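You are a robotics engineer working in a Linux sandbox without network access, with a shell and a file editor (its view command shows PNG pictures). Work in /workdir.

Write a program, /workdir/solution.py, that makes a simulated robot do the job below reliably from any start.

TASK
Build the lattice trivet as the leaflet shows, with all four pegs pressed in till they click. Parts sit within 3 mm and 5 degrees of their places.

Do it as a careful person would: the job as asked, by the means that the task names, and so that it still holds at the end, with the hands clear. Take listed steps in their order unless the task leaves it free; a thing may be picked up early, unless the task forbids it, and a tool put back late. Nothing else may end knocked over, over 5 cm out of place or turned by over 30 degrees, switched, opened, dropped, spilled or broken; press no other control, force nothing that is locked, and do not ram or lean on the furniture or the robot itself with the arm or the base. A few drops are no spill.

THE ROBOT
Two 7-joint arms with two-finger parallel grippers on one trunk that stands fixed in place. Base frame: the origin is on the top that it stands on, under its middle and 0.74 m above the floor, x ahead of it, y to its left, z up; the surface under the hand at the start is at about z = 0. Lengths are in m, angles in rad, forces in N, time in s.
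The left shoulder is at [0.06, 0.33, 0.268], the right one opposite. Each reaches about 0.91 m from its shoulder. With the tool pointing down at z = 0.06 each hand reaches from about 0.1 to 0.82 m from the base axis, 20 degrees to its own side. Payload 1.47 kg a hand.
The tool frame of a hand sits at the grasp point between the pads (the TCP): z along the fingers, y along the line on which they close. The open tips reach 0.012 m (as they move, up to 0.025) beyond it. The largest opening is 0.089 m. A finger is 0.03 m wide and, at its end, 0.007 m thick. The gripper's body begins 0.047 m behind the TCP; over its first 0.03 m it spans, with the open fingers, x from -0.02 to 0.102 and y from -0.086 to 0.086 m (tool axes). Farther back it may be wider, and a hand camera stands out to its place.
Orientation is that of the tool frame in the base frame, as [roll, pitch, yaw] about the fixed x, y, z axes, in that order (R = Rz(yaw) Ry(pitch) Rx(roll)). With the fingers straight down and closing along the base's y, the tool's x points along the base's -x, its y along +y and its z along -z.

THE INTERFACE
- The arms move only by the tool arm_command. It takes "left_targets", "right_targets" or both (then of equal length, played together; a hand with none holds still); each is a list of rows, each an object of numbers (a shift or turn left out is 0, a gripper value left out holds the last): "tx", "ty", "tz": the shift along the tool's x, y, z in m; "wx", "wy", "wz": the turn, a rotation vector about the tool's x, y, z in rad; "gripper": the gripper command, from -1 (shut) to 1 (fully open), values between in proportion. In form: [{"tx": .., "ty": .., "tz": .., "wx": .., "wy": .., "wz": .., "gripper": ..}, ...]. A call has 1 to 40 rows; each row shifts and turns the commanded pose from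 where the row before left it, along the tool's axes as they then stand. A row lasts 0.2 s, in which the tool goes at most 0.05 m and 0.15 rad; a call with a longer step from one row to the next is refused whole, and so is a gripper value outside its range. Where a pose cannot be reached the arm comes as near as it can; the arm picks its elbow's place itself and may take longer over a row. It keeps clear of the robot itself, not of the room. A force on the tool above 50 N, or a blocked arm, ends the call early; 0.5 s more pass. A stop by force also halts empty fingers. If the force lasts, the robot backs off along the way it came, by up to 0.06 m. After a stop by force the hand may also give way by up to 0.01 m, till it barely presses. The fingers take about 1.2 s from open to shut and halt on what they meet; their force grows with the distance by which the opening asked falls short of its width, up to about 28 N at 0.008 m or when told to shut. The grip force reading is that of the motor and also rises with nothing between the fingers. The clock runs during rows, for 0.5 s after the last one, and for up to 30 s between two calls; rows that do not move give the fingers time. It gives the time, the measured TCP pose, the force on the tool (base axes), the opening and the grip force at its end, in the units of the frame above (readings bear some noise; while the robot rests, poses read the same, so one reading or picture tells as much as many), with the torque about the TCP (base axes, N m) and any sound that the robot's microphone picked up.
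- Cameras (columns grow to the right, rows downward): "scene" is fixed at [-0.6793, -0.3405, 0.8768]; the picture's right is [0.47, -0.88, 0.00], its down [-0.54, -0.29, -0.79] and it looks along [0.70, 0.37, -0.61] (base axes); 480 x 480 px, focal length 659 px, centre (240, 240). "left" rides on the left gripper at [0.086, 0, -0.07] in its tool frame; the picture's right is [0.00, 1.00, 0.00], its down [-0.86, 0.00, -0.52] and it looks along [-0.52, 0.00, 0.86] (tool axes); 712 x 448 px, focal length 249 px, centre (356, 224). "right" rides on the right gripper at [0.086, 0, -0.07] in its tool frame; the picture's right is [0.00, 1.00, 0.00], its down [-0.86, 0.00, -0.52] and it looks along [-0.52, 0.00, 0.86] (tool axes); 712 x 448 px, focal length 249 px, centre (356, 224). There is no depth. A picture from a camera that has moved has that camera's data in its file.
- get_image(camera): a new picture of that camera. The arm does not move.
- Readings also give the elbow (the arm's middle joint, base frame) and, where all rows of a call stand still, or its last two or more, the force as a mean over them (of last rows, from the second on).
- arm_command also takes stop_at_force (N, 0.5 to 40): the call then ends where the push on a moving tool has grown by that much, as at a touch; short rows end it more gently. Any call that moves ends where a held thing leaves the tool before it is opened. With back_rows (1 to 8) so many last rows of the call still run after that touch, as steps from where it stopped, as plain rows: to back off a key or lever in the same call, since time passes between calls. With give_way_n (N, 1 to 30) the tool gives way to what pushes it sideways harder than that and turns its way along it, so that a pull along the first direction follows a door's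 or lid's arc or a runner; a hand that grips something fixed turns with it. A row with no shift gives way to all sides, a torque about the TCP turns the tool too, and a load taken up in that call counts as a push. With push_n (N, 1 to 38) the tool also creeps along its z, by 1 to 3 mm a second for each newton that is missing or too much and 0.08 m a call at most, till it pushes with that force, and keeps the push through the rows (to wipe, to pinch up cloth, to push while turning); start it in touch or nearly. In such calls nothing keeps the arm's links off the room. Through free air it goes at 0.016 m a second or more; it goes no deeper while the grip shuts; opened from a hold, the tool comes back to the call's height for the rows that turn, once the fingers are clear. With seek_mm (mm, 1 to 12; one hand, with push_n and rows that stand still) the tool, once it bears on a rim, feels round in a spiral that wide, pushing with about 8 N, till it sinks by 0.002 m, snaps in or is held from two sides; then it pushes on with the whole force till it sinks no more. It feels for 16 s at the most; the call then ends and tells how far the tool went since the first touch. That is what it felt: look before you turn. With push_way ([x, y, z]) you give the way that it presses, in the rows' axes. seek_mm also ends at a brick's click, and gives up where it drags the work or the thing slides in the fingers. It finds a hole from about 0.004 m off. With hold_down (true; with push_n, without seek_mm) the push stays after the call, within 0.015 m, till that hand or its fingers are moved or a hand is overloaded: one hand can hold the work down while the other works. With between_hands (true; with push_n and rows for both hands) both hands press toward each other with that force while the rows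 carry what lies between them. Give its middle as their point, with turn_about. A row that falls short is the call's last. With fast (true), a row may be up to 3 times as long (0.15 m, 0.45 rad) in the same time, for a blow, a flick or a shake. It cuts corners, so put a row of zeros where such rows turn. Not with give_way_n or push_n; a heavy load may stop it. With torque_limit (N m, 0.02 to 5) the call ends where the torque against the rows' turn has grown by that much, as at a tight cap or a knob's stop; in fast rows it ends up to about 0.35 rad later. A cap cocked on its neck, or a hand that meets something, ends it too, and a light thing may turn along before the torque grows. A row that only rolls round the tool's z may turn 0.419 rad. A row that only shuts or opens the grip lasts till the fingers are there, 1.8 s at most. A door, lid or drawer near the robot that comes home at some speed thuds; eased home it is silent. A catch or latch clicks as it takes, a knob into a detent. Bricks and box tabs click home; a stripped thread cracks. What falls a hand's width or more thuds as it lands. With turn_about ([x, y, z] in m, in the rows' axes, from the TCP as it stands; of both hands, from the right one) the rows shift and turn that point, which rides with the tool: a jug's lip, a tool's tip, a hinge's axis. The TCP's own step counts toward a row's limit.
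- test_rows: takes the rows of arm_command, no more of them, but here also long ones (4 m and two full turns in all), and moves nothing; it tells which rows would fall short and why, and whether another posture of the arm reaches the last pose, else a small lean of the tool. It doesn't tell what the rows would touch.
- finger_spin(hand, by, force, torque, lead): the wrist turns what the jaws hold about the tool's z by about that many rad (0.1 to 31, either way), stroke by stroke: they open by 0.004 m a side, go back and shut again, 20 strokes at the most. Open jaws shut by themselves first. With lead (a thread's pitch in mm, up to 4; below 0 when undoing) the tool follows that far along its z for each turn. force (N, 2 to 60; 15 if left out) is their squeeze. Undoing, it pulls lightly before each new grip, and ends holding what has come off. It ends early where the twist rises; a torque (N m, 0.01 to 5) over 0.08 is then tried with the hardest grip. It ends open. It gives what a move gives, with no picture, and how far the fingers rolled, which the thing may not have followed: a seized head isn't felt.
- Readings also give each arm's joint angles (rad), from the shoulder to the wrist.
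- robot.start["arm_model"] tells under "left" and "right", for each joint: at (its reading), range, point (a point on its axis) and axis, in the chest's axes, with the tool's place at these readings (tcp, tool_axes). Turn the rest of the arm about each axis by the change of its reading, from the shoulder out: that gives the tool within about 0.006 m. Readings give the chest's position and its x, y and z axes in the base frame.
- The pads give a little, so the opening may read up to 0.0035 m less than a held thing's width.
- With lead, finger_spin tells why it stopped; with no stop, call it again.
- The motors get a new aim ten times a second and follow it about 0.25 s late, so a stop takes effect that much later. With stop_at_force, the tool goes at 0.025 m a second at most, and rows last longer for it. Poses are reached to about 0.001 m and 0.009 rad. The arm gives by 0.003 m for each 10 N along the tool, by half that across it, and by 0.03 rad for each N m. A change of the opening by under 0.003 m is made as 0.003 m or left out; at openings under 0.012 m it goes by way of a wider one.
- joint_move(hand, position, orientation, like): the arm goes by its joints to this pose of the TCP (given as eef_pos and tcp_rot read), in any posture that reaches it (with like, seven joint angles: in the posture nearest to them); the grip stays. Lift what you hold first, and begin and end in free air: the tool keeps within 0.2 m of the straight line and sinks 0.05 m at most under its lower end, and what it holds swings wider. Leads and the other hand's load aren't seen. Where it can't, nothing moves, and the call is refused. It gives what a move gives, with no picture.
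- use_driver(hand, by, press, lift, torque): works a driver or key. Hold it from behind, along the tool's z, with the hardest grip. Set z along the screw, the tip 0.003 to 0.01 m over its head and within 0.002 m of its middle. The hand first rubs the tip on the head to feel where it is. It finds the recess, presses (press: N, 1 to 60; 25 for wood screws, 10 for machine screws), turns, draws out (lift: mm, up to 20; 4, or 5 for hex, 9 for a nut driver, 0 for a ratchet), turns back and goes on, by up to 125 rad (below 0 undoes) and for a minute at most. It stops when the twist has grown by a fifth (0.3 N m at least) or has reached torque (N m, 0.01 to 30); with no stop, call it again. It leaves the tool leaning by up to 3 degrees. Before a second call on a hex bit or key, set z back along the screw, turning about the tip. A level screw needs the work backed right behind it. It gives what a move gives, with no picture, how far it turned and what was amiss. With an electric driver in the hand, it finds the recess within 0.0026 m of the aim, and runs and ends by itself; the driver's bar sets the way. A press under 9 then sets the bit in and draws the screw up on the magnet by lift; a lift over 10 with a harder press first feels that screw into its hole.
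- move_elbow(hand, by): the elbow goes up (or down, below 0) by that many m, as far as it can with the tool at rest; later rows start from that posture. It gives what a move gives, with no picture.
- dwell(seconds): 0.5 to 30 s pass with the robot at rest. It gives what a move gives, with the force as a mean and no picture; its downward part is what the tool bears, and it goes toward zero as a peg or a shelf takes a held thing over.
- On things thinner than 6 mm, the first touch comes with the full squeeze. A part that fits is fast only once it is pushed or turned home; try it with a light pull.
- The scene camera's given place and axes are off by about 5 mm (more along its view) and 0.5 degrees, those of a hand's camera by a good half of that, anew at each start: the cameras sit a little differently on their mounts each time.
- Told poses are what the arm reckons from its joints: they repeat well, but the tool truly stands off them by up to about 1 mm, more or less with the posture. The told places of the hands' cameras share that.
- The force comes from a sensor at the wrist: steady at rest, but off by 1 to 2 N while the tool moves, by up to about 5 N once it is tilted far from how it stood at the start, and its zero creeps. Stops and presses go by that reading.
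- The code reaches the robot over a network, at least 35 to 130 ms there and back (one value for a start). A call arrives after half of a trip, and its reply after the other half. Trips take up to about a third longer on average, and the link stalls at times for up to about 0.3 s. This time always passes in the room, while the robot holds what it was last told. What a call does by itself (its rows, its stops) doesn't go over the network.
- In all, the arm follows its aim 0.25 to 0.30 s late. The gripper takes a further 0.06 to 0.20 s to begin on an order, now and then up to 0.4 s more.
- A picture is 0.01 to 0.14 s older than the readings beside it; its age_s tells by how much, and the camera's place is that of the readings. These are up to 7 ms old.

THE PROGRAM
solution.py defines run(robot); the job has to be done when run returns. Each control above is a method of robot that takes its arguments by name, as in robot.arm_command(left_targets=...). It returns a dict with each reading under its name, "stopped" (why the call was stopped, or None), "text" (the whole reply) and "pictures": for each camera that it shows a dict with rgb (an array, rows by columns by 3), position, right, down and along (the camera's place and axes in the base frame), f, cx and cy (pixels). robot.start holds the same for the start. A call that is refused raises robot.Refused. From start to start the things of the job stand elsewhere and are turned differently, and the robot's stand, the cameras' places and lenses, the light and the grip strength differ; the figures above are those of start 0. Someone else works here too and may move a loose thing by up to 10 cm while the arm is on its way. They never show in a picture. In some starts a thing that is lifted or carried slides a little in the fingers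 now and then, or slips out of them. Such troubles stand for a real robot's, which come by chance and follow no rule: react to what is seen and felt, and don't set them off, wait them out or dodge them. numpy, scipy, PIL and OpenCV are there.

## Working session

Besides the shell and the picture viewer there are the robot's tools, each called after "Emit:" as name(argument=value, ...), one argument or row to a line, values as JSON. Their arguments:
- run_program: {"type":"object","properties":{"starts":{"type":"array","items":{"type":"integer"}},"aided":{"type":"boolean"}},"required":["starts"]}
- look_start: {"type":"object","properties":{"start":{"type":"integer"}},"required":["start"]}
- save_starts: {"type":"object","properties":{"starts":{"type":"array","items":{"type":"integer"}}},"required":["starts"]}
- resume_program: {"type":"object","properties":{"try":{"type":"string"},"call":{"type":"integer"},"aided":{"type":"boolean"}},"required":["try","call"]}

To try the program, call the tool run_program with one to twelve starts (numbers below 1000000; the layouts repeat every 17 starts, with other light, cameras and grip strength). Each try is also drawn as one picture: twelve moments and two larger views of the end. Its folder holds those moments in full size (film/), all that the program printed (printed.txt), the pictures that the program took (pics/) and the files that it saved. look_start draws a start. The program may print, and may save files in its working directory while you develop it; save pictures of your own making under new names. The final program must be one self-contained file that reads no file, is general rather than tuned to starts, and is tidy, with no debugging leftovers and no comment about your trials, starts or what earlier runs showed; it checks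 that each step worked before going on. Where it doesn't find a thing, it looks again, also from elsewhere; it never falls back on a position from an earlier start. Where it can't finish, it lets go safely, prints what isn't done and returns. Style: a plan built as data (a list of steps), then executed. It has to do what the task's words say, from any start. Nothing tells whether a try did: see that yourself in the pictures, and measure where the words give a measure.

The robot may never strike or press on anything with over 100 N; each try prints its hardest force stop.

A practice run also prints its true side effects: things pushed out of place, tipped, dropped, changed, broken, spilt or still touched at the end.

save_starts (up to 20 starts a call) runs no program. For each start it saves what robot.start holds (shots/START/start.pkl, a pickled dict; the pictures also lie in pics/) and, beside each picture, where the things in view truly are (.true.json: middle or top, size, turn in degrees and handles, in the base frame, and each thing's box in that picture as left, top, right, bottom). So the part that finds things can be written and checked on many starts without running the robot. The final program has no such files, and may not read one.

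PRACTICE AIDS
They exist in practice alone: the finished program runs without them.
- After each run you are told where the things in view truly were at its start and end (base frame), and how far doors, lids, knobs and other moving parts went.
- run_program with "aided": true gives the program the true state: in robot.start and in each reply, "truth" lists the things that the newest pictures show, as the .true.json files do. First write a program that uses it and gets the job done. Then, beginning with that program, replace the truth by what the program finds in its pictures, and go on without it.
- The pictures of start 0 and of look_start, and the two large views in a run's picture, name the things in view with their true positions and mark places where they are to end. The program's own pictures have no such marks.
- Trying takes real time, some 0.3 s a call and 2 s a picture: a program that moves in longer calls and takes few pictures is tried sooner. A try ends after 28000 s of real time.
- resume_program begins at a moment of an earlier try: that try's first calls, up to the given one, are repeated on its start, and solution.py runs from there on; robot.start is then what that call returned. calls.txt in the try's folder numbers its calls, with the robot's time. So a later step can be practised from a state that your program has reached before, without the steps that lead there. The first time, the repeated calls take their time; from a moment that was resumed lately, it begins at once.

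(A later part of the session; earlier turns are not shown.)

```bash
cd /workdir && cat src/b_vision.py src/c_finding.py
```

```text
# ---------------------------------------------------------------- pictures

def tip_reach(gap):
    """How far the fingertips stand beyond the TCP at an opening."""
    return np.interp(gap, np.array([0, 13, 22, 31, 44, 89]) * MM, np.array([24.1, 25.2, 25.1, 24.8, 23.6, 12.2]) * MM)


def finger_boxes(gap):
    """Generous boxes round the fingers, in the tool's frame."""
    half, tip = gap / 2 / MM, tip_reach(gap) / MM
    return np.array([box(-wide, wide, s * (half + inner), s * (half + outer), top, low)
                     for s in (-1, 1) for wide, inner, outer, top, low in
                     ((16, -1, 10, -50, tip + 1.5), (17, 2, 22, -50, tip - 30), (18, 5, 45, -50, tip - 55))])


BASES = {"left": np.array([0.06, 0.33]), "right": np.array([0.06, -0.33])}
STAND = np.array([box(-50, 50, -25, 25, 0, 45), box(-25, 25, -50, 50, 0, 45), box(-40, 40, -40, 40, 0, 65),
                  box(-30, 30, -30, 30, 0, 110), box(-90, 80, -24, 24, 88, 115), box(-90, 30, -36, 36, 88, 115),
                  box(-60, 20, -22, 22, 110, 300), box(-130, -10, -22, 22, 300, 700)])
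COLUMNS = np.array([box(15, 105, y - 45, y + 45, 0, 270) for y in (-330, 330)])


@dataclass
class Thing:
    kind: str
    pose: np.ndarray

    @property
    def shape(self):
        return SHAPES[self.kind]


class View:
    """A hand camera's picture, prepared for measuring."""

    def __init__(self, picture, hand, tool, gap, mount):
        self.rgb = picture["rgb"]
        self.image = cv2.GaussianBlur(self.rgb.astype(np.float32), (0, 0), 0.6)
        self.log = np.log(self.image + 4)
        self.hand, self.tool, self.gap, self.f = hand, tool, gap, picture["f"]
        self.centre = np.array([picture["cx"], picture["cy"]]) - 0.5
        self.size = np.array(self.rgb.shape[1::-1])
        warmth = cv2.GaussianBlur(self.log[..., 0] - self.log[..., 2], (0, 0), 0.7)
        self.remount(mount)
        calm = np.where(self.clear, cv2.blur(warmth, (7, 7)), 9).astype(np.float32)
        table = cv2.blur(cv2.morphologyEx(calm, cv2.MORPH_OPEN, np.ones((91, 91))).clip(max=1), (31, 31))
        self.wood = np.clip((warmth - table - 0.12) / 0.16, 0, 1)

    def remount(self, mount):
        """Sets the camera's pose in the tool's frame, and masks the gripper."""
        self.camera = self.tool @ mount
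        self.clear = ~self.paint([corners(b) for b in finger_boxes(self.gap)], self.tool)
        self.clear[-32:] = False

    def project(self, points, pose=np.eye(4)):
        seen = apply(inv(self.camera) @ pose, points)
        return seen[:, :2] / np.maximum(seen[:, 2:], 5 * MM) * self.f + self.centre

    def paint(self, hulls, pose):
        mask = np.zeros(self.size[::-1], np.uint8)
        for hull in hulls:
            outline = cv2.convexHull((self.project(hull, pose).clip(-3e4, 3e4) * 16).astype(np.int32))
            cv2.fillConvexPoly(mask, outline, 1, shift=4)
        return mask > 0

    def in_sight(self, pixels):
        u, v = np.rint(pixels).clip(0, self.size - 1).astype(int).T
        return ((pixels > 3) & (pixels < self.size - 4)).all(1) & self.clear[v, u]

    def hidden(self, points, things):
        """Which points (base frame) the robot's stand or the given things hide."""
        eye = self.camera[:3, 3]
        covered = behind(np.vstack([STAND, COLUMNS]), eye, points)
        for thing in things:
            back = inv(thing.pose)
            near = behind(thing.shape.bounds[None], apply(back, eye), apply(back, points))
            covered[near] |= behind(thing.shape.boxes, apply(back, eye), apply(back, points[near]))
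        return covered

    def edges(self, thing, others):
        """The thing's visible edge samples: their points, pixels and normals in the picture."""
        points, tangents = thing.shape.edges(apply(inv(thing.pose), self.camera[:3, 3]))
        pixels = self.project(points, thing.pose)
        seen = self.in_sight(pixels) & ~self.hidden(apply(thing.pose, points), others)
        points, pixels = points[seen], pixels[seen]
        along = self.project(points + tangents[seen] * 0.1 * MM, thing.pose) - pixels
        return points, pixels, along[:, ::-1] * (-1, 1) / (np.linalg.norm(along, axis=1, keepdims=True) + 1e-9)

    def outline(self, thing, others):
        """The edge samples on the thing's silhouette, with their normals pointing out."""
        points, pixels, normals = self.edges(thing, others)
        mask = self.paint(thing.shape.hulls(), thing.pose).astype(np.float32)
        side = sample(mask, pixels - 2 * normals) - sample(mask, pixels + 2 * normals)
        rim = np.abs(side) > 0.7
        return points[rim], pixels[rim], normals[rim] * np.sign(side[rim])[:, None]


def sample(image, pixels):
    if pixels.size == 0:
        return np.zeros(pixels.shape[:-1] + image.shape[2:])
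    grid = pixels.reshape(len(pixels), -1, 2).astype(np.float32)
    values = cv2.remap(image, grid[..., 0], grid[..., 1], cv2.INTER_LINEAR, borderMode=cv2.BORDER_REPLICATE)
    return values.reshape(pixels.shape[:-1] + image.shape[2:])


def find_edges(image, pixels, normals, radius):
    """Offset and strength of the edge across each pixel: any edge in a colour image, a fall in a plain one."""
    steps = np.arange(-radius - 1, radius + 1.01, 0.5)
    line = pixels[:, None] + steps[:, None] * normals[:, None]
    aside = (normals[:, ::-1] * (-1, 1))[:, None]
    values = sum(sample(image, line + k * aside) for k in (-1, 0, 1)) / 3
    fall = values[:, :-2] - values[:, 2:]
    strength = np.linalg.norm(fall, axis=2) if fall.ndim == 3 else fall
    steps = steps[1:-1]
    best = (strength * np.exp(-0.5 * (steps / radius) ** 2)).argmax(1).clip(1, len(steps) - 2)
    before, peak, after = (strength[np.arange(len(best)), best + k] for k in (-1, 0, 1))
    fine = np.clip(0.5 * (before - after) / np.minimum(before - 2 * peak + after, -1e-6), -1, 1)
    return steps[best] + 0.5 * fine, peak


# How far a pose may be off before a fit: x, y, z, roll, pitch, yaw in the thing's own axes.
ON_TABLE = np.array([20 * MM, 20 * MM, 1 * MM, 0.2 * DEG, 0.2 * DEG, 10 * DEG])
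AFLOAT = np.array([20 * MM, 20 * MM, 5 * MM, 1 * DEG, 1 * DEG, 10 * DEG])
COARSE, FINE = (12, 9, 6, 4), (3, 2, 1.5, 1.5)


def fit(thing, views, radii, slack, others=()):
    """Moves the thing till its edges lie on those in the views; wide searches use its outline against the table."""
    step = np.zeros(6)
    for radius in radii:
        now, matches = Thing(thing.kind, thing.pose @ twist(step)), []
        for view in views:
            coarse = radius > FINE[0]
            points, pixels, normals = view.outline(now, others) if coarse else view.edges(now, others)
            offsets, strength = find_edges(view.wood if coarse else view.image, pixels, normals, radius)
            good = strength > (0.12 if coarse else 4)
            matches.append((view, points[good], (pixels + offsets[:, None] * normals)[good], normals[good]))

        def misses(x):
            pose = thing.pose @ twist(x)
            return np.concatenate([((v.project(p, pose) - q) * n).sum(1) for v, p, q, n in matches])

        scale = radius / 4
        for _ in range(4):
            miss = misses(step)
            slope = np.column_stack([(misses(step + d) - miss) / 1e-6 for d in np.eye(6) * 1e-6])
            weight = 0.2 / (scale ** 2 + miss ** 2)
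            step = step - np.linalg.solve(slope.T * weight @ slope + np.diag(slack ** -2.0),
                                          slope.T * weight @ miss + step / slack ** 2)
    return Thing(thing.kind, thing.pose @ twist(step))


def support(thing, view, others=()):
    """The share of the thing's visible edges that the picture bears out, and how many there are."""
    _, pixels, normals = view.edges(thing, others)
    offsets, strength = find_edges(view.image, pixels, normals, 2)
    return ((np.abs(offsets) < 0.7) & (strength > 4)).sum() / max(len(pixels), 1), len(pixels)


# ---------------------------------------------------------------- finding things

CELL = 3 * MM
TABLE_AREA = np.array([[-0.2, -0.5], [0.8, 0.8]])


def table_map(views, area, z, layer):
    """What most views agree on at height z over the area, for a layer of the pictures (0 to 1)."""
    x, y = np.meshgrid(*(np.arange(a, b, CELL) for a, b in area.T))
    points = np.column_stack([x.ravel(), y.ravel(), np.full(x.size, z)])
    votes = np.full((len(views), len(points)), 2, np.float32)
    for vote, view in zip(votes, views):
        pixels = view.project(points)
        ray = points - view.camera[:3, 3]
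        seen = view.in_sight(pixels) & (np.hypot(ray[:, 0], ray[:, 1]) < -1.8 * ray[:, 2])
        vote[:] = sample(layer(view), pixels.reshape(*x.shape, 2)).ravel()
        seen[seen & (vote < 0.5)] &= ~view.hidden(points[seen & (vote < 0.5)], ())
        vote[~seen] = 2
    votes.sort(axis=0)
    count = (votes < 2).sum(0)
    return np.where(count > 0, votes[count // 4, np.arange(len(points))], 0.2).astype(np.float32).reshape(x.shape)


def footprint_peaks(evidence, area, footprint, least):
    """The places and turns at which a footprint (boxes) stands out in a table map, best first."""
    reach = int(np.linalg.norm(np.abs(footprint).max((0, 1))[:2]) / CELL) + 6
    x, y = np.meshgrid(*[np.arange(-reach, reach + 1) * CELL] * 2)
    distance = box_distance(footprint + [[0, 0, -1], [0, 0, 1]], np.c_[x.ravel(), y.ravel(), 0 * x.ravel()])
    inner, outer = distance < 0, (distance > 4 * MM) & (distance < 12 * MM)
    kernel = (inner / inner.sum() - outer / outer.sum()).reshape(x.shape).astype(np.float32)
    yaws = np.arange(0, 180, 3)
    scores = np.array([cv2.filter2D(evidence, -1, cv2.warpAffine(
        kernel, cv2.getRotationMatrix2D((reach, reach), -float(yaw), 1), x.shape), borderType=cv2.BORDER_CONSTANT)
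        for yaw in yaws])
    best = scores.max(0)
    rows, columns = np.nonzero((best >= cv2.dilate(best, np.ones((11, 11)))) & (best > least))
    return [(best[r, c], flat(*(area[0] + np.array([c, r]) * CELL), 0, yaws[scores[:, r, c].argmax()] * DEG))
            for r, c in sorted(zip(rows, columns), key=lambda at: -best[at])]


def is_dark_wood(thing, view):
    """The dark wood is redder than the rest of the kit, in any light."""
    pixels = view.project(grid_in(thing.shape.bounds * (0.8, 0, 0) + (0, 0, 9 * MM), 3 * MM), thing.pose)
    pixels = pixels[view.in_sight(pixels) & (sample(view.wood, pixels) > 0.9)]
    if len(pixels) < 5:
        return None
    plain = view.log[view.clear & (view.wood == 0)][::20]
    red, green, blue = (sample(view.log, pixels) - np.median(plain - plain[:, 1:2], axis=0)).T
    return np.median(red - green) > 0.46 * np.median(red - blue)


def best_views(thing, views):
    """The views that show most of the thing, from near and from above."""
    def worth(view):
        ray = apply(inv(thing.pose), view.camera[:3, 3])
        points = thing.shape.points[::7]
        seen = view.in_sight(view.project(points, thing.pose)) & ~view.hidden(apply(thing.pose, points), ())
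        return seen.mean() ** 4 * abs(view.camera[2, 3]) / np.linalg.norm(ray) ** 2
    return sorted(views, key=worth, reverse=True)


def locate(guess, view, others=()):
    """Fits a roughly known wooden thing in a view; gives the fit's support and the thing."""
    best = (0.0, guess)
    for slide in (0, -16 * MM, 16 * MM):
        thing = fit(Thing(guess.kind, guess.pose @ shift(slide)), [view], COARSE[1:] + FINE, ON_TABLE, others)
        share, count = support(thing, view, others)
        best = max(best, (share * (count > 60), thing), key=lambda found: found[0])
        if guess.kind == "frame":
            break
    return best


def overlaps(one, other):
    """Whether two things would share a good part of their room."""
    points = apply(inv(other.pose) @ one.pose, grid_in(one.shape.bounds, 10 * MM))
    return (box_distance(other.shape.bounds[None], points) < 3 * MM).mean() > 0.12


def find_wood(views, wanted, known=(), area=TABLE_AREA):
    """Finds wooden things on the table, up to the wanted number of each kind, beside the known ones."""
    evidence = table_map(views, area, 9 * MM, lambda view: view.wood)
    guesses = []
    for kind in wanted:
        for score, pose in footprint_peaks(evidence, area, SHAPES[kind].boxes, 0.4)[:24]:
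            for yaw in (0, np.pi / 2) if kind == "frame" else (0,):
                guess = Thing(kind, pose @ spin(2, yaw))
                if any(overlaps(guess, thing) for thing in known):
                    continue
                checks = [locate(guess, view, known) for view in best_views(guess, views)[:2]
                          if kind == "frame" or is_dark_wood(guess, view) == (kind == "dark")]
                if checks:
                    share, thing = max(checks, key=lambda check: check[0])
                    guesses.append((share + 0.3 * score, thing))
    found = []
    for merit, thing in sorted(guesses, key=lambda guess: -guess[0]):
        if merit > 0.76 and sum(other.kind == thing.kind for other in found) < wanted[thing.kind] \
                and not any(overlaps(thing, other) for other in [*known, *found]):
            found.append(thing)
    return found


def true_mount(mount, frame, views):
    """A hand camera's pose in the tool's frame, refined from the frame as it is seen from several sides."""
    seen = [inv(view.camera) @ fit(frame, [view], COARSE + FINE, AFLOAT * (1, 1, 2, 1, 1, 1)).pose for view in views]

    def misses(x):
        place = frame.pose @ flat(*x[6:])
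        each = [step_of(inv(place) @ view.tool @ mount @ twist(x[:6]) @ pose) / np.repeat([0.7 * MM, 0.15 * DEG], 3)
                for view, pose in zip(views, seen)]
        return np.concatenate(each + [x[:6] / np.repeat([4 * MM, 0.5 * DEG], 3), [place[2, 3] / MM]])

    return mount @ twist(least_squares(misses, np.zeros(10), x_scale=MM, loss="soft_l1", f_scale=2).x[:6])


def raised_points(views):
    """Points that stand clear above the table, from features that two views share."""
    sift, matcher = cv2.SIFT_create(contrastThreshold=0.02), cv2.BFMatcher()
    features = []
    for view in views:
        keys, marks = sift.detectAndCompute(cv2.cvtColor(view.rgb, cv2.COLOR_RGB2GRAY), view.clear.astype(np.uint8))
        if len(keys) > 10:
            lens = np.array([[view.f, 0, view.centre[0]], [0, view.f, view.centre[1]], [0, 0, 1]])
            features.append((view, lens @ inv(view.camera)[:3], np.array([key.pt for key in keys]), marks))
    found = [np.zeros((0, 3))]
    for (one, lens1, at1, marks1), (two, lens2, at2, marks2) in itertools.combinations(features, 2):
        pairs = np.array([(a.queryIdx, a.trainIdx) for a, b in matcher.knnMatch(marks1, marks2, 2)
                          if a.distance < 0.8 * b.distance])
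        if len(pairs) and np.linalg.norm((one.camera - two.camera)[:3, 3]) > 0.07:
            at1, at2 = at1[pairs[:, 0]], at2[pairs[:, 1]]
            points = cv2.triangulatePoints(lens1, lens2, at1.T, at2.T)
            points = (points[:3] / points[3]).T
            miss = np.abs(one.project(points) - at1).max(1) + np.abs(two.project(points) - at2).max(1)
            inside = ((points[:, :2] > TABLE_AREA[0]) & (points[:, :2] < TABLE_AREA[1])).all(1)
            found.append(points[(miss < 3) & inside & (points[:, 2] > 0.04) & (points[:, 2] < 0.3)])
    return np.vstack(found)


def find_leaflet(views):
    """The leaning board that carries the leaflet, or None."""
    points = raised_points(views)
    best = (14, None, None)
    for yaw in np.arange(0, 360, 2) * DEG:
        axes = turn(2, yaw) @ turn(0, LEAN)
        depth = points @ axes[:, 2]
        near = np.abs(depth[:, None] - depth) < 6 * MM
        if len(points) and near.sum(1).max() > best[0]:
            best = (near.sum(1).max(), axes, points[near[near.sum(1).argmax()]])
    _, axes, points = best
    if axes is None:
        return None
    along, _, out = (points @ axes).T
    middle = axes[:, 0] * np.percentile(along, (2, 98)).mean() + axes[:, 2] * np.median(out)
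    return Thing("leaflet", pose_of(middle - axes[:, 1] * middle[2] / axes[2, 1], axes))
```

```bash
cd /workdir && cat src/d_kinematics.py src/e_arm.py
```

```text
# ---------------------------------------------------------------- the arms' reach and room

SHOULDER_Z = 0.268
UPPER_ARM, FOREARM, WRIST = np.array([[0.0525, 0, 0.293], [-0.0776, 0, 0.3426], [-0.076, 0, 0.2468]])
LOWEST = np.array([-3.054, -2.024, -3.054, -0.052, -3.054, -1.658, -3.054])
HIGHEST = np.array([3.054, 2.059, 3.054, 3.159, 3.054, 3.106, 3.054])
MIRROR = {"left": np.array([-1, 1, -1, 1, -1, 1, -1]), "right": np.ones(7)}
FIXED = np.vstack([STAND, COLUMNS, [box(5, 115, y - 55, y + 55, 0, 15) for y in (-330, 330)]])
# Balls (x, y, z, radius) that fill the gripper, in the tool's frame.
GRIPPER = np.array([(0, 0, 3, 22), (55, 0, -82, 22), (84, 0, -82, 22), (-30, 0, -97, 20),
                    *[(0, y, z, 29) for y in (-28, 28) for z in (-50, -80, -110)],
                    *[(0, 0, z, 40) for z in (-150, -195, -240)]]) * MM
LIMB_RADIUS = 0.047
CLUTTER = 34 * MM
COMPASS = turn(2, np.arange(24) * np.pi / 12)[:, :2, 0]
UNSAFE = 6.0


def chain(hand, joints):
    """For a batch of postures: the tool's poses, and points on the arm's middle line from the elbow on."""
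    a = (joints * MIRROR[hand]).T
    axes = turn(2, a[0]) @ turn(1, a[1]) @ turn(2, a[2])
    elbow = np.r_[BASES[hand], SHOULDER_Z] + axes @ UPPER_ARM
    axes = axes @ turn(1, a[3])
    bend, wrist = elbow + axes[:, :, 0] * FOREARM[0], elbow + axes @ FOREARM
    axes = axes @ turn(2, a[4]) @ turn(1, a[5])
    tools = np.tile(np.eye(4), (len(joints), 1, 1))
    tools[:, :3, :3], tools[:, :3, 3] = axes @ turn(2, a[6] - np.pi), wrist + axes @ WRIST
    return tools, np.stack([elbow, *np.linspace(bend, wrist, 6)], axis=1)


def postures(hand, tool):
    """Joint angles that put the tool at a pose, sampled along the arm's self-motion."""
    a7 = np.linspace(-3.05, 3.05, 163)
    wrist_axes = tool[:3, :3] @ turn(2, np.pi - a7)
    back = np.einsum("nji,nj->ni", wrist_axes, np.r_[BASES[hand], SHOULDER_Z] - tool[:3, 3] + wrist_axes @ WRIST)
    upper, fore = np.linalg.norm(UPPER_ARM), np.linalg.norm(FOREARM)
    found = []
    with np.errstate(invalid="ignore"):
        a4 = np.arccos(((back ** 2).sum(1) - upper ** 2 - fore ** 2) / (2 * upper * fore))
        a4 += np.arcsin(UPPER_ARM[0] / upper) - np.arcsin(FOREARM[0] / fore)
        back4 = -(turn(1, -a4) @ UPPER_ARM + FOREARM)
        for side in (1, -1):
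            a6 = side * np.arccos(back4[:, 2] / np.hypot(back[:, 0], back[:, 2])) - np.arctan2(back[:, 0], back[:, 2])
            back5 = np.einsum("nij,nj->ni", turn(1, a6), back)
            a5 = np.arctan2(back4[:, 1], back4[:, 0]) - np.arctan2(back5[:, 1], back5[:, 0])
            axes = wrist_axes @ turn(1, -a6) @ turn(2, -a5) @ turn(1, -a4)
            for s in (1, -1):
                found.append(np.c_[np.arctan2(s * axes[:, 1, 2], s * axes[:, 0, 2]), s * np.arccos(axes[:, 2, 2]),
                                   np.arctan2(s * axes[:, 2, 1], -s * axes[:, 2, 0]), a4, wrap(a5), wrap(a6), a7])
    joints = np.vstack(found) * MIRROR[hand]
    return joints[((joints > LOWEST) & (joints < HIGHEST)).all(1)]


def nearest_posture(hand, tool, like):
    joints = postures(hand, tool)
    change = ((joints - like) ** 2).sum(1)
    return joints[change.argmin()] if len(joints) and change.min() < 4 else None


def strain(joints):
    """How far postures are from the plain one, with the elbow up and no joint near its end."""
    margin = np.minimum(joints - LOWEST, HIGHEST - joints)
    cocked = np.maximum(0, np.abs(joints[..., 5] - 1.1) - 0.9)
    return joints[..., 2] ** 2 + joints[..., 4] ** 2 + 10 * cocked ** 2 + 80 * (np.maximum(0, 0.2 - margin) ** 2).sum(-1)


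def crowding(room):
    return 40 * np.maximum(0, 0.04 - room) + 300 * np.maximum(0, 0.012 - room)


def balls(hand, joints, riding):
    """The centres and radii of balls that fill the arm and what rides on its tool, for a batch of postures."""
    tools, limb = chain(hand, joints)
    carried = riding[:, :3] @ tools[:, :3, :3].transpose(0, 2, 1) + tools[:, None, :3, 3]
    return np.concatenate([limb, carried], axis=1), np.r_[[LIMB_RADIUS] * limb.shape[1], riding[:, 3]]


class Room:
    """What an arm has to keep clear of. Walls may stand anywhere outside the spots known to be free."""

    def __init__(self):
        self.leaflet = None
        self.bounds = np.max([COMPASS @ base + 0.22 for base in BASES.values()], axis=0)

    def open_up(self, pose, radius=0.15):
        self.bounds = np.maximum(self.bounds, COMPASS @ pose[:2, 3] + radius)

    def on_table(self, points):
        """Whether the points lie well inside the known table, clear of the robot and the leaflet."""
        near = box_distance(self.leaflet.shape.boxes, apply(inv(self.leaflet.pose), points)).min() if self.leaflet else 1
        return min(near, box_distance(FIXED, points).min(), (self.bounds - points[:, :2] @ COMPASS.T).min() - 0.06) > 0.04

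    def clearance(self, hand, joints, riding=GRIPPER, other=None, floor=-1.0):
        """The least room round the arm in each posture; the other arm is given by its balls."""
        centres, radii = balls(hand, joints, riding)
        points = centres.reshape(-1, 3)
        room = [box_distance(FIXED, points), (self.bounds - points[:, :2] @ COMPASS.T).min(1) + 0.04]
        room += [np.linalg.norm(points - np.r_[BASES[side], SHOULDER_Z], axis=1) - (0.06 if side == hand else 0.09)
                 for side in HANDS]
        if self.leaflet:
            room.append(box_distance(self.leaflet.shape.boxes, apply(inv(self.leaflet.pose), points)) - 5 * MM)
        if other:
            room.append((np.linalg.norm(points[:, None] - other[0], axis=2) - other[1]).min(1) - 0.02)
        room = np.min(room, axis=0).reshape(centres.shape[:2]) - radii
        return np.minimum(room, 4 * (centres[..., 2] - radii - floor)).min(1)

    def stance(self, hand, tool, hover=0.0, other=None):
        """The cost of working at a pose, and the best posture that far above it."""
        joints = postures(hand, tool)
        joints = joints[strain(joints).argsort()[:90]]
        if len(joints) == 0:
            return np.inf, None
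        costs = 0.5 * strain(joints) + crowding(self.clearance(hand, joints, other=other))
        above = nearest_posture(hand, shift(z=hover) @ tool, joints[costs.argmin()])
        if above is None:
            return np.inf, None
        return max(costs.min(), crowding(self.clearance(hand, above[None], other=other))[0]), above

    def route(self, hand, start, goal, riding, other):
        """Postures that lead from one posture to another clear of everything, or None."""
        least = min(0.012, self.clearance(hand, np.array([start, goal]), riding, other, CLUTTER).min() - 4 * MM)

        def leg(one, two):
            length = np.abs(two - one).max()
            room = self.clearance(hand, np.linspace(one, two, 3 + int(length / 0.05)), riding, other, CLUTTER)
            return 0.3 + length * (0.3 + crowding(room).mean()) + 100 * (room.min() < least)

        def exits(end):
            tool = chain(hand, end[None])[0][0]
            steps = [(0, 0, z) for z in (0.05, 0.12, 0.25)] + [(*(0.1 * d), z) for d in COMPASS[::3] for z in (0.03, 0.2)]
            vias = [nearest_posture(hand, shift(*step) @ tool, end) for step in steps]
            return [(0.0, end)] + [(leg(end, via), via) for via in vias if via is not None]

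        best = (100, None)
        for (out, one), (back, two) in sorted(itertools.product(exits(start), exits(goal)), key=lambda p: p[0][0] + p[1][0]):
            if out + back + 0.3 + 0.3 * np.abs(two - one).max() < best[0]:
                best = min(best, (out + back + leg(one, two), [start, one, two, goal]), key=lambda way: way[0])
        if best[1] is None:
            return None
        return [joints for one, two in zip(best[1], best[1][1:]) if one is not two
                for joints in np.linspace(one, two, 2 + int(np.abs(two - one)[:6].max() / 1.2))[1:]]


# ---------------------------------------------------------------- driving an arm

HIGH, LOW = 0.36, 0.08
PLAY = np.repeat([0.9 * MM, 0.4 * DEG], 3)


class Trouble(Exception):
    """A step did not go as planned."""


def between(poses, step, swing):
    """Poses along the straight legs from each pose to the next, without the first."""
    out = []
    for one, two in zip(poses, poses[1:]):
        leg = step_of(inv(one) @ two)
        count = max(1, int(np.ceil(max(np.linalg.norm(leg[:3]) / step, np.linalg.norm(leg[3:]) / swing) - 1e-3)))
        out += [one @ twist(leg * (i + 1) / count) for i in range(count)]
    return out


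class Arm:
    """One arm. Rows are steps from the commanded pose, so that pose (the aim) is kept track of."""

    def __init__(self, robot, hand):
        self.robot, self.hand = robot, hand
        self.read(robot.start)
        self.aim, self.held, self.still = self.pose, None, True
        picture = (robot.start.get("pictures") or {}).get(hand) or robot.get_image(camera=hand)["pictures"][hand]
        axes = Rotation.from_matrix(np.column_stack([picture[axis] for axis in ("right", "down", "along")]))
        self.mount = inv(self.pose) @ pose_of(picture["position"], axes.as_matrix())

    def read(self, reply):
        turned = Rotation.from_euler("xyz", reply[self.hand + "_tcp_rot"]).as_matrix()
        self.pose = pose_of(reply[self.hand + "_eef_pos"], turned)
        self.joints = np.array(reply[self.hand + "_joint angles"])
        self.gap = reply[self.hand + "_finger_gap"]
        self.force = np.array(reply[self.hand + "_wrist_force"])
        self.stopped, self.text, self.still = reply.get("stopped"), reply.get("text", ""), False

    @property
    def tips(self):
        """The height of the fingertips."""
        return apply(self.pose, np.array([0, 0, tip_reach(self.gap)]))[2]

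    @property
    def riding(self):
        return np.vstack([GRIPPER, self.held.shape.balls(self.held.pose)]) if self.held else GRIPPER

    def load(self):
        """The held part in the base frame."""
        return Thing(self.held.kind, self.pose @ self.held.pose)

    def rows(self, path):
        steps = [step_of(inv(one) @ two) for one, two in zip([self.aim] + path, path)]
        return [dict(zip(("tx", "ty", "tz", "wx", "wy", "wz"), map(float, step))) for step in steps]

    def send(self, rows, **options):
        self.read(self.robot.arm_command(**{self.hand + "_targets": rows}, **options))

    def settle(self):
        if not self.still:
            self.read(self.robot.dwell(seconds=0.5))
            self.still = True

    def legs(self, poses):
        """The aim and the poses, without repeats."""
        poses = [self.aim, *poses]
        return poses[:1] + [two for one, two in zip(poses, poses[1:]) if not np.allclose(one, two, atol=2e-5)]

    def can(self, *poses):
        """Whether the arm can follow these poses by rows from its present posture."""
        rows = self.rows(between(self.legs(poses), 0.02, 0.14))
        return not rows or "every row is in reach" in self.robot.test_rows(**{self.hand + "_targets": rows})

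    def play(self, poses, step, swing, **options):
        """Runs through the poses; False where it stopped at a touch that was asked for."""
        path = between(self.legs(poses), step, swing)
        for first in range(0, len(path), 40):
            part = path[first:first + 40]
            self.send(self.rows(part), **options)
            if self.stopped and "row's line" not in self.stopped:
                self.aim = self.pose
                raise Trouble(f"the {self.hand} arm {self.stopped}")
            if self.stopped:
                fine = between([self.aim] + part, 0.2 * MM if step < 0.01 else 2 * MM, 0.002)
                self.aim = min(fine, key=lambda pose: np.linalg.norm(step_of(inv(pose) @ self.pose) / PLAY))
                return False
            self.aim = part[-1]
        return True

    def move(self, *poses, step=0.04):
        """Goes through the poses in free air and ends on the last one."""
        for _ in range(3):
            self.play(poses, step, 0.14)
            if (np.abs(step_of(inv(self.aim) @ self.pose)) > PLAY).any():
                self.settle()
            off = step_of(inv(self.aim) @ self.pose)
            excess = off - off.clip(-PLAY, PLAY)
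            if not excess.any():
                return
            self.aim = self.aim @ twist(off if (np.abs(off) > 3 * PLAY).any() else excess)
            poses = poses[-1:]
        if (np.abs(off) > 3 * PLAY).any():
            raise Trouble(f"the {self.hand} arm fell short")

    def feel(self, *poses, force=3.0, step=2 * MM):
        """Goes slowly through the poses; True where it touched something on the way."""
        return not self.play(poses, step, 0.4 * DEG, stop_at_force=force)

    def rise(self, height):
        self.move(shift(z=height) @ self.aim)

    def grip(self, gap):
        self.send([{"gripper": float(np.clip(gap / 0.0444 - 1, -1, 1))}])

    def jump(self, pose, like):
        """Goes by the joints to a pose in free air; False where the robot refuses."""
        turned = Rotation.from_matrix(pose[:3, :3]).as_euler("xyz")
        try:
            self.read(self.robot.joint_move(hand=self.hand, position=pose[:3, 3].tolist(),
                                            orientation=turned.tolist(), like=like.tolist()))
        except self.robot.Refused as refusal:
            note("refused", str(refusal)[:200])
            return False
        self.aim = self.pose if self.stopped else pose
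        note("jump", self.hand, pose[:3, 3], like, np.abs(self.joints - like).max())
        if self.stopped:
            raise Trouble(f"the {self.hand} arm {self.stopped}")
        return True

    def balls(self):
        centres, radii = balls(self.hand, self.joints[None], self.riding)
        return centres[0], radii

    def look(self):
        self.settle()
        picture = self.robot.get_image(camera=self.hand)["pictures"][self.hand]
        return View(picture, self.hand, self.pose, self.gap, self.mount)
```

```bash
cd /workdir && cat src/f_job.py src/z_dev.py
```

```text
# ---------------------------------------------------------------- the job

VIEWPOINTS = {"left": [(0.40, 0.42, 180, 18), (0.40, 0.31, 180, 18), (0.32, 0.12, 150, 18)],
              "right": [(0.33, -0.13, 180, 15), (0.33, -0.02, 180, 15), (0.21, -0.04, 240, 0)]}
KIT = {"dark": 4, "pale": 4, "keeper": 2, "block": 1}
# How far the fingertips reach down a part's sides. They must stay above the lattice, whose cells are too small.
GRIP_DEPTH = {"dark": 13 * MM, "pale": 6 * MM, "keeper": 5.5 * MM, "peg": 12 * MM}
# Grips as (mm along the part, degrees of lean, how much worse than the best).
BAR_GRIPS = [(0, 0, 0.0), (-32, 0, 0.4), (-62, 0, 1.2), (32, 0, 1.3), (62, 0, 2.2)]
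PEG_GRIPS = [(0, 0, 0.0), (0, 20, 1.5), (0, -20, 1.5)]
CARRY = 45 * MM
RELAY = 2.0
IN_HAND = np.array([1 * MM, 2 * MM, 0.5 * MM, 0.3 * DEG, 0.4 * DEG, 1.5 * DEG])
IN_FRAME = np.array([3 * MM, 3 * MM, 5 * MM, 1 * DEG, 3 * DEG, 3 * DEG])


def grips(kind):
    """The tool's poses in a part's frame at which it can be held, each with its drawback."""
    size = SHAPES[kind].size
    return [(shift(along * MM, 0, size[2] - GRIP_DEPTH[kind]) @ spin(1, lean * DEG) @ shift(z=tip_reach(size[1])) @ DOWN,
             drawback) for along, lean, drawback in (PEG_GRIPS if kind == "peg" else BAR_GRIPS)]


def same_poses(kind, pose):
    """The poses that a part's symmetry makes alike."""
    return [pose @ spin(2, angle * DEG) for angle in range(0, 360, 45 if kind == "peg" else 180)]


@dataclass
class Carry:
    """A way to move a loose part: by which arm and grip, from which of its poses, to which goal (None: a free spot)."""
    effort: float
    arm: Arm
    grip: np.ndarray
    source: Thing
    start: np.ndarray
    goal: np.ndarray


class Job:
    def __init__(self, robot):
        self.arms = {hand: Arm(robot, hand) for hand in HANDS}
        self.room = Room()
        self.frame = self.working = None
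        self.views, self.loose, self.placed = [], [], []
        for arm in self.arms.values():
            self.room.open_up(arm.pose)

    # ------------------------------------------------------------ getting about

    def other(self, arm):
        return self.arms[HANDS[arm.hand == "left"]]

    def travel(self, arm, pose, hover=0.0):
        """Takes the hand to that height above a pose, in a posture fit to work there; False where there is no way."""
        other = self.other(arm).balls()
        cost, posture = self.room.stance(arm.hand, pose, hover, other)
        track = self.room.route(arm.hand, arm.joints, posture, arm.riding, other) if cost < UNSAFE else None
        if track is None:
            note("no way", arm.hand, cost, pose[:3, 3])
            return False
        stops = [*chain(arm.hand, np.array(track))[0][:-1], shift(z=hover) @ pose]
        return all(arm.jump(stop, joints) for stop, joints in zip(stops, track))

    def park(self, arm):
        """Takes the hand up and as far to its own side as the room is known to allow."""
        side, spots = np.sign(BASES[arm.hand][1]), []
        for bearing, yaw in itertools.product(np.arange(-15, 91, 15) * DEG * side, (110 * DEG, -110 * DEG)):
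            spot = tool_pose(*BASES[arm.hand] + 0.27 * turn(2, bearing)[:2, 0], HIGH, bearing + yaw)
            spots.append((self.room.stance(arm.hand, spot)[0] - bearing * side, spot))
        if not any(self.travel(arm, spot) for _, spot in sorted(spots, key=lambda spot: spot[0])[:4]):
            raise Trouble(f"the {arm.hand} arm cannot make room")

    def take_turn(self, arm):
        if arm is not self.working:
            self.park(self.other(arm))
            self.working = arm

    # ------------------------------------------------------------ looking

    def built(self):
        """The frame and what sits in it, in the base frame."""
        return [self.frame] + [Thing(part.kind, self.frame.pose @ part.pose) for part in self.placed]

    def overview(self, arm, swing=0.0):
        self.take_turn(arm)
        return [arm.look() for x, y, yaw, tilt in VIEWPOINTS[arm.hand]
                if self.travel(arm, tool_pose(x, y, HIGH, yaw * DEG + swing, tilt * DEG))]

    def see_frame(self, view, in_hand=()):
        before, others = self.frame.pose, [*self.built()[1:], *in_hand]
        share, frame = locate(self.frame, view, others)
        if share < 0.55:
            raise Trouble("the frame is not where it was")
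        self.frame = fit(frame, [view], FINE[1:], AFLOAT * (1, 1, 1, 0.3, 0.3, 1), others)
        note("frame", support(self.frame, view, others), step_of(inv(before) @ self.frame.pose) * 1e3)

    def ready_hands(self):
        for arm in self.arms.values():
            arm.grip(22 * MM)

    def find_frame(self):
        for swing, arm in itertools.product((0, 0.7, -0.7), self.arms.values()):
            self.views += self.overview(arm, swing)
            self.room.leaflet = self.room.leaflet or find_leaflet(self.views)
            for self.frame in find_wood(self.views, {"frame": 1}):
                return self.room.open_up(self.frame.pose, 0.2)
        raise Trouble("the frame is not to be seen")

    def calibrate(self, hand):
        """Measures the camera's mounting on the frame, and its height by touching the table inside it."""
        arm, views = self.arms[hand], []
        self.take_turn(arm)
        x, y = self.frame.pose[:2, 3]
        home = np.arctan2(*(BASES[hand] - (x, y))[::-1])
        for swing in (-80, 0, 80):
            if self.travel(arm, tool_pose(x, y, 0.14, home + swing * DEG)):
                views.append(arm.look())
                self.see_frame(views[-1])
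        if len(views) < 2:
            raise Trouble(f"the {hand} hand cannot look at the frame")
        arm.mount = true_mount(arm.mount, self.frame, views)
        views[-1].remount(arm.mount)
        self.frame = fit(self.frame, views[-1:], COARSE[2:] + FINE, AFLOAT)
        arm.move(at_height(arm.aim, tip_reach(arm.gap) + 12 * MM))
        touched = arm.feel(shift(z=-20 * MM) @ arm.aim, force=2.0)
        arm.settle()
        error = arm.tips - self.frame.pose[2, 3]
        note("touch", hand, touched, error, arm.force, step_of(arm.mount) * 1e3)
        arm.move(at_height(arm.aim, 0.14))
        if not touched or abs(error) > 5 * MM:
            raise Trouble("the table is not felt where it is seen")
        arm.mount = inv(views[-1].tool) @ shift(z=error) @ views[-1].camera
        self.views += views
        for view in self.views:
            view.remount(self.arms[view.hand].mount)

    def missing(self):
        counts = {kind: count - sum(thing.kind == kind for thing in self.loose + self.placed)
                  for kind, count in KIT.items()}
        return {kind: count for kind, count in counts.items() if count > 0}

    def take_stock(self, views):
        """Adds the missing parts that the views show to the loose ones."""
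        found = find_wood(views, self.missing(), self.built() + [t for t in self.loose if t.kind != "peg"])
        self.loose += found
        for thing in found:
            self.room.open_up(thing.pose)
        for block in [thing for thing in found if thing.kind == "block"]:
            self.loose += [Thing("peg", block.pose @ shift(x * MM, 0, 4 * MM)) for x in (-75, -25, 25, 75)]
        note("found", [(t.kind, *np.round(t.pose[:2, 3], 3)) for t in found], self.room.leaflet is not None, self.missing())

    def find_parts(self):
        self.views += self.overview(self.arms["right"])
        self.room.leaflet = find_leaflet(self.views) or self.room.leaflet
        self.take_stock(self.views)

    # ------------------------------------------------------------ fetching

    def easiest(self, arm, kind, pose, grip):
        """The cost of holding a part at a pose by this grip, and the way round in which it is least."""
        options = []
        for alike in same_poses(kind, pose):
            cost, posture = self.room.stance(arm.hand, alike @ grip, CARRY)
            options.append((cost if posture is None else cost + 0.05 * abs(posture[6]), alike))
        return min(options, key=lambda option: option[0])

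    def carries(self, kind, seat):
        """Ways to bring a loose part of this kind to its seat, or to where the other hand can; the easiest first."""
        ways = [(arm, *grip) for arm in self.arms.values() for grip in grips(kind)]
        puts = [self.easiest(arm, kind, seat, grip) for arm, grip, _ in ways]
        found = []
        for source in [thing for thing in self.loose if thing.kind == kind]:
            for (arm, grip, drawback), (put, goal) in zip(ways, puts):
                take, start = self.easiest(arm, kind, source.pose, grip)
                effort = take + drawback + 0.5 * (arm is not self.working) + apart(start, seat)
                if take < UNSAFE and put < UNSAFE:
                    found.append(Carry(effort + put, arm, grip, source, start, goal))
                if take < UNSAFE and kind != "peg":
                    effort += RELAY + min(put + way[2] for way, (put, _) in zip(ways, puts) if way[0] is not arm)
                    found.append(Carry(effort, arm, grip, source, start, None))
        found.sort(key=lambda carry: carry.effort)
        note("plan", kind, [(round(c.effort, 1), c.arm.hand[0], round(c.grip[0, 3] * 1e3), c.goal is None) for c in found[:4]])
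        return found[:10]

    def reach_part(self, kind, seat):
        """Brings a hand over a part that it can carry."""
        for carry in self.carries(kind, seat):
            self.take_turn(carry.arm)
            tool = carry.start @ carry.grip
            if self.travel(carry.arm, tool, CARRY) and carry.arm.can(tool):
                return carry
            note("cannot", carry.arm.hand)
        raise Trouble("no hand can carry the part")

    def pick(self, carry):
        """Takes the part and lifts it."""
        arm, kind = carry.arm, carry.source.kind
        width = SHAPES[kind].size[1]
        arm.grip(width + 14 * MM)
        view = arm.look()
        if kind == "peg":
            block = [thing for thing in self.loose if thing.kind == "block"][0]
            share, seen = locate(block, view, [thing for thing in self.loose if thing.kind == "peg"])
            part = Thing("peg", seen.pose @ inv(block.pose) @ carry.start)
            part = fit(part, [view], FINE, ON_TABLE * (0.1, 0.1, 0.3, 1, 1, 0.01), [seen])
            share = support(part, view, [seen])[0]
        else:
            share, part = locate(Thing(kind, carry.start), view)
            part = fit(part, [view], FINE[1:], AFLOAT * (1, 1, 1, 0.2, 0.2, 1))
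        note("see", kind, share, step_of(inv(carry.start) @ part.pose) * 1e3, part.pose[2, 3] * 1e3)
        if share < (0.3 if kind == "peg" else 0.55):
            raise Trouble("the part is not where it was")
        tool = flat(*part.pose[:3, 3], yaw_of(part.pose)) @ carry.grip
        arm.move(at_height(tool, arm.aim[2, 3]), shift(z=GRIP_DEPTH[kind] + 5 * MM) @ tool)
        if arm.feel(tool, force=4.0, step=4 * MM):
            arm.rise(CARRY)
            raise Trouble("the fingers met something beside the part")
        arm.grip(0)
        note("grip", arm.gap * 1e3, step_of(inv(tool) @ arm.pose) * 1e3)
        if abs(arm.gap - width) > 4 * MM:
            raise Trouble("the fingers did not close on the part")
        self.loose = [thing for thing in self.loose if thing is not carry.source]
        held = inv(arm.pose) @ part.pose
        arm.held = Thing(kind, shift(y=-held[1, 3]) @ held)
        arm.move(shift(z=CARRY) @ arm.aim, step=0.015)
        self.see_held(arm, arm.look())

    def see_held(self, arm, view):
        part = fit(arm.load(), [view], FINE, IN_HAND, self.built())
        note("held", support(part, view, self.built()), step_of(inv(arm.load().pose) @ part.pose) * 1e3)
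        arm.held = Thing(part.kind, inv(arm.pose) @ part.pose)

    def let_go(self, arm):
        arm.grip(arm.held.shape.size[1] + 8 * MM)
        arm.held = None

    def set_down(self, arm):
        """Puts the held part on a free spot of the table that both hands can reach."""
        kind, grip = arm.held.kind, inv(arm.held.pose)
        outline = grid_in(arm.held.shape.bounds * (1, 1, 0), 20 * MM)
        spots = []
        for x, y, yaw in itertools.product(np.arange(0.14, 0.55, 0.03), np.arange(-0.2, 0.45, 0.03), range(0, 180, 30)):
            spot = flat(x, y, 0, yaw * DEG)
            room = min(box_distance(thing.shape.bounds[None], apply(inv(thing.pose) @ spot, outline)).min()
                       for thing in [self.frame, *self.loose])
            if room > 25 * MM and self.room.on_table(apply(spot, outline)):
                spots.append((max(abs(apart(spot, shift(*base)) - 0.42) for base in BASES.values()) - min(room, 0.05), spot))
        options = []
        for drawback, spot in sorted(spots, key=lambda spot: spot[0])[:20]:
            cost, spot = self.easiest(arm, kind, spot, grip)
            options.append((drawback + cost + self.easiest(self.other(arm), kind, spot, grips(kind)[0][0])[0], spot))
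        for _, spot in sorted(options, key=lambda option: option[0])[:4]:
            if self.travel(arm, spot @ grip, CARRY):
                self.see_held(arm, arm.look())
                tool = spot @ inv(arm.held.pose)
                arm.move(shift(z=8 * MM) @ tool)
                arm.feel(shift(z=-3 * MM) @ tool, force=2.0)
                self.loose.append(Thing(kind, spot))
                self.let_go(arm)
                return arm.rise(CARRY)
        raise Trouble("there is no free spot for the part")

    # ------------------------------------------------------------ placing

    def line_up(self, arm, slot, offset):
        """Brings the held part to an offset from its slot by sight; gives the slot's pose in the base frame."""
        for again in (False, True):
            view = arm.look()
            self.see_held(arm, view)
            self.see_frame(view, [arm.load()])
            tool = self.frame.pose @ slot @ offset @ inv(arm.held.pose)
            arm.move(*[at_height(tool, arm.aim[2, 3])] * (not again), tool, step=0.015)
        return self.frame.pose @ slot

    def lower_slat(self, arm, slot):
        """Dips the near end into its pocket and slides it to the pocket's back, so that the far end clears."""
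        dark = arm.held.kind == "dark"
        rim = (TOP if dark else LOW_WALL) - FLOOR
        seat = self.line_up(arm, slot, shift(z=TOP - FLOOR + 5 * MM))
        end = shift(arm.held.shape.bounds[0, 0])

        def tool(along, depth, tilt):
            return seat @ end @ shift(along * MM, 0, rim - depth * MM) @ spin(1, -tilt * DEG) @ inv(arm.held.pose @ end)

        arm.move(tool(1, -2.5, 4), step=0.015)
        for goal in (tool(1, 2.5, 4), tool(-1, 2.5, 4), tool(-1, 3, 0), tool(-0.3, 18.5 if dark else 4, 0)):
            touched = arm.feel(goal, force=8)
            note("entered", touched, arm.force, step_of(inv(seat) @ arm.load().pose) * 1e3)
            if touched:
                break
        arm.settle()
        note("rest", arm.force, step_of(inv(seat) @ arm.load().pose) * 1e3)
        self.see_held(arm, arm.look())
        return not touched and arm.force[2] < 2.5

    def lower_keeper(self, arm, slot):
        """Comes down just outside the high walls' ends, then moves in against them."""
        outward = np.sign(slot[1, 3] * slot[1, 1])
        seat = self.line_up(arm, slot, shift(0, outward * 1.5 * MM, 15 * MM))
        low = shift(z=seat[2, 3] + 11 * MM - arm.tips) @ at_height(arm.aim, arm.pose[2, 3])
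        touched = arm.feel(low, shift(*-outward * 1.7 * MM * seat[:3, 1]) @ low, force=4)
        note("entered", touched, arm.force, step_of(inv(seat) @ arm.load().pose) * 1e3)
        return not touched

    def lower_peg(self, arm, slot):
        seat = self.line_up(arm, slot, shift(z=24 * MM))
        off = [(0, 0), (1.5, 0), (0, 1.5), (-1.5, -1.5)][len(self.placed) - 10]
        arm.move(shift(off[0] * MM, off[1] * MM, -2 * MM) @ arm.aim)
        for k in range(2):
            arm.send([{"tx": 0.0}] * 2, push_n=10, seek_mm=3)
            arm.aim = arm.pose
            note("seek", off, arm.force, step_of(inv(seat) @ arm.load().pose) * 1e3, [l for l in arm.text.split("\n") if not l.startswith(("left", "right", "chest"))])
            if (inv(seat) @ arm.load().pose)[2, 3] < 9 * MM:
                break
        arm.look()
        return True

    def press_home(self, arm, kind, slot):
        seat = self.frame.pose @ slot
        top = seat[2, 3] + SHAPES[kind].size[2]
        self.let_go(arm)
        arm.rise(top + 22 * MM - arm.tips)
        arm.grip(0)
        if kind == "peg":
            arm.look()
            for force in (10, 20, 30, 40):
                touched = arm.feel(shift(z=top - 15 * MM - arm.tips) @ arm.aim, force=force)
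                note("press", touched, (arm.tips - top) * 1e3, arm.force, [l for l in arm.text.split("\n") if not l.startswith(("left", "right", "chest"))])
        else:
            for force in (6, 14):
                touched = arm.feel(shift(z=top - 8 * MM - arm.tips) @ arm.aim, force=force)
                note("press", touched, (arm.tips - top) * 1e3, arm.force)
                if arm.tips - top < 1.2 * MM:
                    break
        high = arm.tips - top
        arm.move(at_height(arm.aim, LOW))
        arm.grip(22 * MM)
        view = arm.look()
        self.see_frame(view, [Thing(kind, seat)])
        seat = self.frame.pose @ slot
        part = fit(Thing(kind, seat), [view], FINE, IN_FRAME, self.built())
        note("seated", support(part, view, self.built()), step_of(inv(seat) @ part.pose) * 1e3)
        if high > 2 * MM and kind != "peg":
            raise Trouble("the part does not sit in its place")
        self.placed.append(Thing(kind, slot))

    def install(self, kind, slot):
        for _ in range(3):
            carry = self.reach_part(kind, self.frame.pose @ slot)
            self.pick(carry)
            if carry.goal is not None:
                break
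            self.set_down(carry.arm)
        else:
            raise Trouble("no hand can carry the part")
        arm, slot = carry.arm, inv(self.frame.pose) @ carry.goal
        for _ in range(3):
            if not self.travel(arm, self.frame.pose @ slot @ carry.grip, CARRY - slot[2, 3]):
                raise Trouble("there is no way to the frame")
            if {"keeper": self.lower_keeper, "peg": self.lower_peg}.get(kind, self.lower_slat)(arm, slot) or _ == 2:
                break
            arm.move(at_height(arm.aim, CARRY + carry.grip[2, 3]), step=0.015)
        self.press_home(arm, kind, slot)


PLAN = [
    ("ready the hands", Job.ready_hands, ()),
    ("find the frame", Job.find_frame, ()),
    *[(f"calibrate the {hand} hand", Job.calibrate, (hand,)) for hand in HANDS],
    ("find the parts", Job.find_parts, ()),
    *[(f"lay dark slat {i + 1}", Job.install, ("dark", flat(0, y * MM, FLOOR, 0))) for i, y in enumerate(LANES)],
    *[(f"lay pale slat {i + 1}", Job.install, ("pale", flat(x * MM, 0, FLOOR, np.pi / 2))) for i, x in enumerate(LANES)],
    *[(f"lay keeper {i + 1}", Job.install, ("keeper", flat(0, y * MM, LOW_WALL, 0))) for i, y in enumerate((-HOLE, HOLE))],
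    *[(f"press in peg {i + 1}", Job.install, ("peg", flat(x * MM, y * MM, FLOOR, 0)))
      for i, (y, x) in enumerate(itertools.product((-HOLE, HOLE), repeat=2))],
]


def run(robot):
    job = Job(robot)
    for name, action, arguments in dev_plan(job, PLAN):
        try:
            action(job, *arguments)
        except Trouble as trouble:
            note("TROUBLE", trouble)
            print(name, trouble)
            arm = job.working
            arm.look()
            if not arm.held or arm.gap < 3 * MM:
                arm.move(at_height(arm.aim, max(arm.aim[2, 3], 0.16)))
                arm.look()
            return


# ---- development only
import pickle, time, traceback
np.set_printoptions(precision=2, suppress=True, linewidth=200, legacy='1.25')
_LOG, _VIEWS, _FITS = [], [], {}
def note(*a):
    _LOG.append(f"[{len(_VIEWS)}|{_CALLS[0]}] " + " ".join(f"{x:.4g}" if isinstance(x, float) else str(tuple(round(v, 2) for v in x)) if isinstance(x, tuple) else str(x) for x in a))
_CALLS = [0]
class _Spy:
    def __init__(s, r): s._r = r; s.truth = None
    def __getattr__(s, k):
        f = getattr(s._r, k)
        if k in ('start', 'Refused'): return f
        def g(**kw):
            _CALLS[0] += 1
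            r = f(**kw)
            if k == 'get_image': s.pic = r['pictures'][kw['camera']]; s.truth = r.get('truth')
            elif k != 'test_rows':
                x = {a: b for a, b in r.items() if not a.startswith(('left', 'right', 'chest', 'stop')) and a not in ('time', 'stopped', 'text', 'pictures', 'truth')}
                if x or (r.get('stopped') and 'stop_at_force' not in kw): note('   !', k, (r.get('stopped') or '')[:110], x or '')
            elif 'every row is in reach' not in r: note('   test', r['text'][-170:])
            return r
        return g
_look, _fit, _run = Arm.look, fit, run
def _l(s):
    v = _look(s); v.n = len(_VIEWS)
    _VIEWS.append(dict(pic=s.robot.pic, truth=s.robot.truth, tool=s.pose, gap=s.gap, hand=s.hand, mount=s.mount)); return v
Arm.look = _l
def fit(thing, views, *a, **k):
    t = _fit(thing, views, *a, **k)
    for v in views: _FITS.setdefault(v.n, {})[t.kind] = (thing.pose, t.pose)
    return t
RESUME = None
_STATES = {}
def _dump(job):
    T = lambda t: t and (t.kind, t.pose)
    return dict(arms={h: (a.aim, a.mount, T(a.held)) for h, a in job.arms.items()}, bounds=job.room.bounds, leaflet=T(job.room.leaflet), frame=T(job.frame),
                working=job.working and job.working.hand, loose=[T(t) for t in job.loose], placed=[T(t) for t in job.placed], call=_CALLS[0])
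def dev_plan(job, plan):
    if RESUME:
        d = pickle.load(open(RESUME[0], 'rb'))[RESUME[1]]; T = lambda t: t and Thing(*t); _CALLS[0] = d['call']
        for h, a in job.arms.items(): a.aim, a.mount, a.held = d['arms'][h][0], d['arms'][h][1], T(d['arms'][h][2])
        job.room.bounds, job.room.leaflet, job.frame, job.working = d['bounds'], T(d['leaflet']), T(d['frame']), job.arms[d['working']]
        job.loose, job.placed = [T(t) for t in d['loose']], [T(t) for t in d['placed']]
        plan = plan[[p[0] for p in plan].index(RESUME[1]):]
    for p in plan:
        note("STEP", p[0]); _STATES[p[0]] = _dump(job); yield p
def run(robot):
    t0 = time.time()
    try: _run(_Spy(robot))
    except Exception: note(traceback.format_exc()); print(traceback.format_exc()[-300:])
    open('log.txt', 'w').write("\n".join(_LOG) + "\n"); pickle.dump((_VIEWS, _FITS), open('views.pkl', 'wb'))
    pickle.dump(_STATES, open('states.pkl', 'wb'))
    print('real', round(time.time() - t0), 'views', len(_VIEWS))
```

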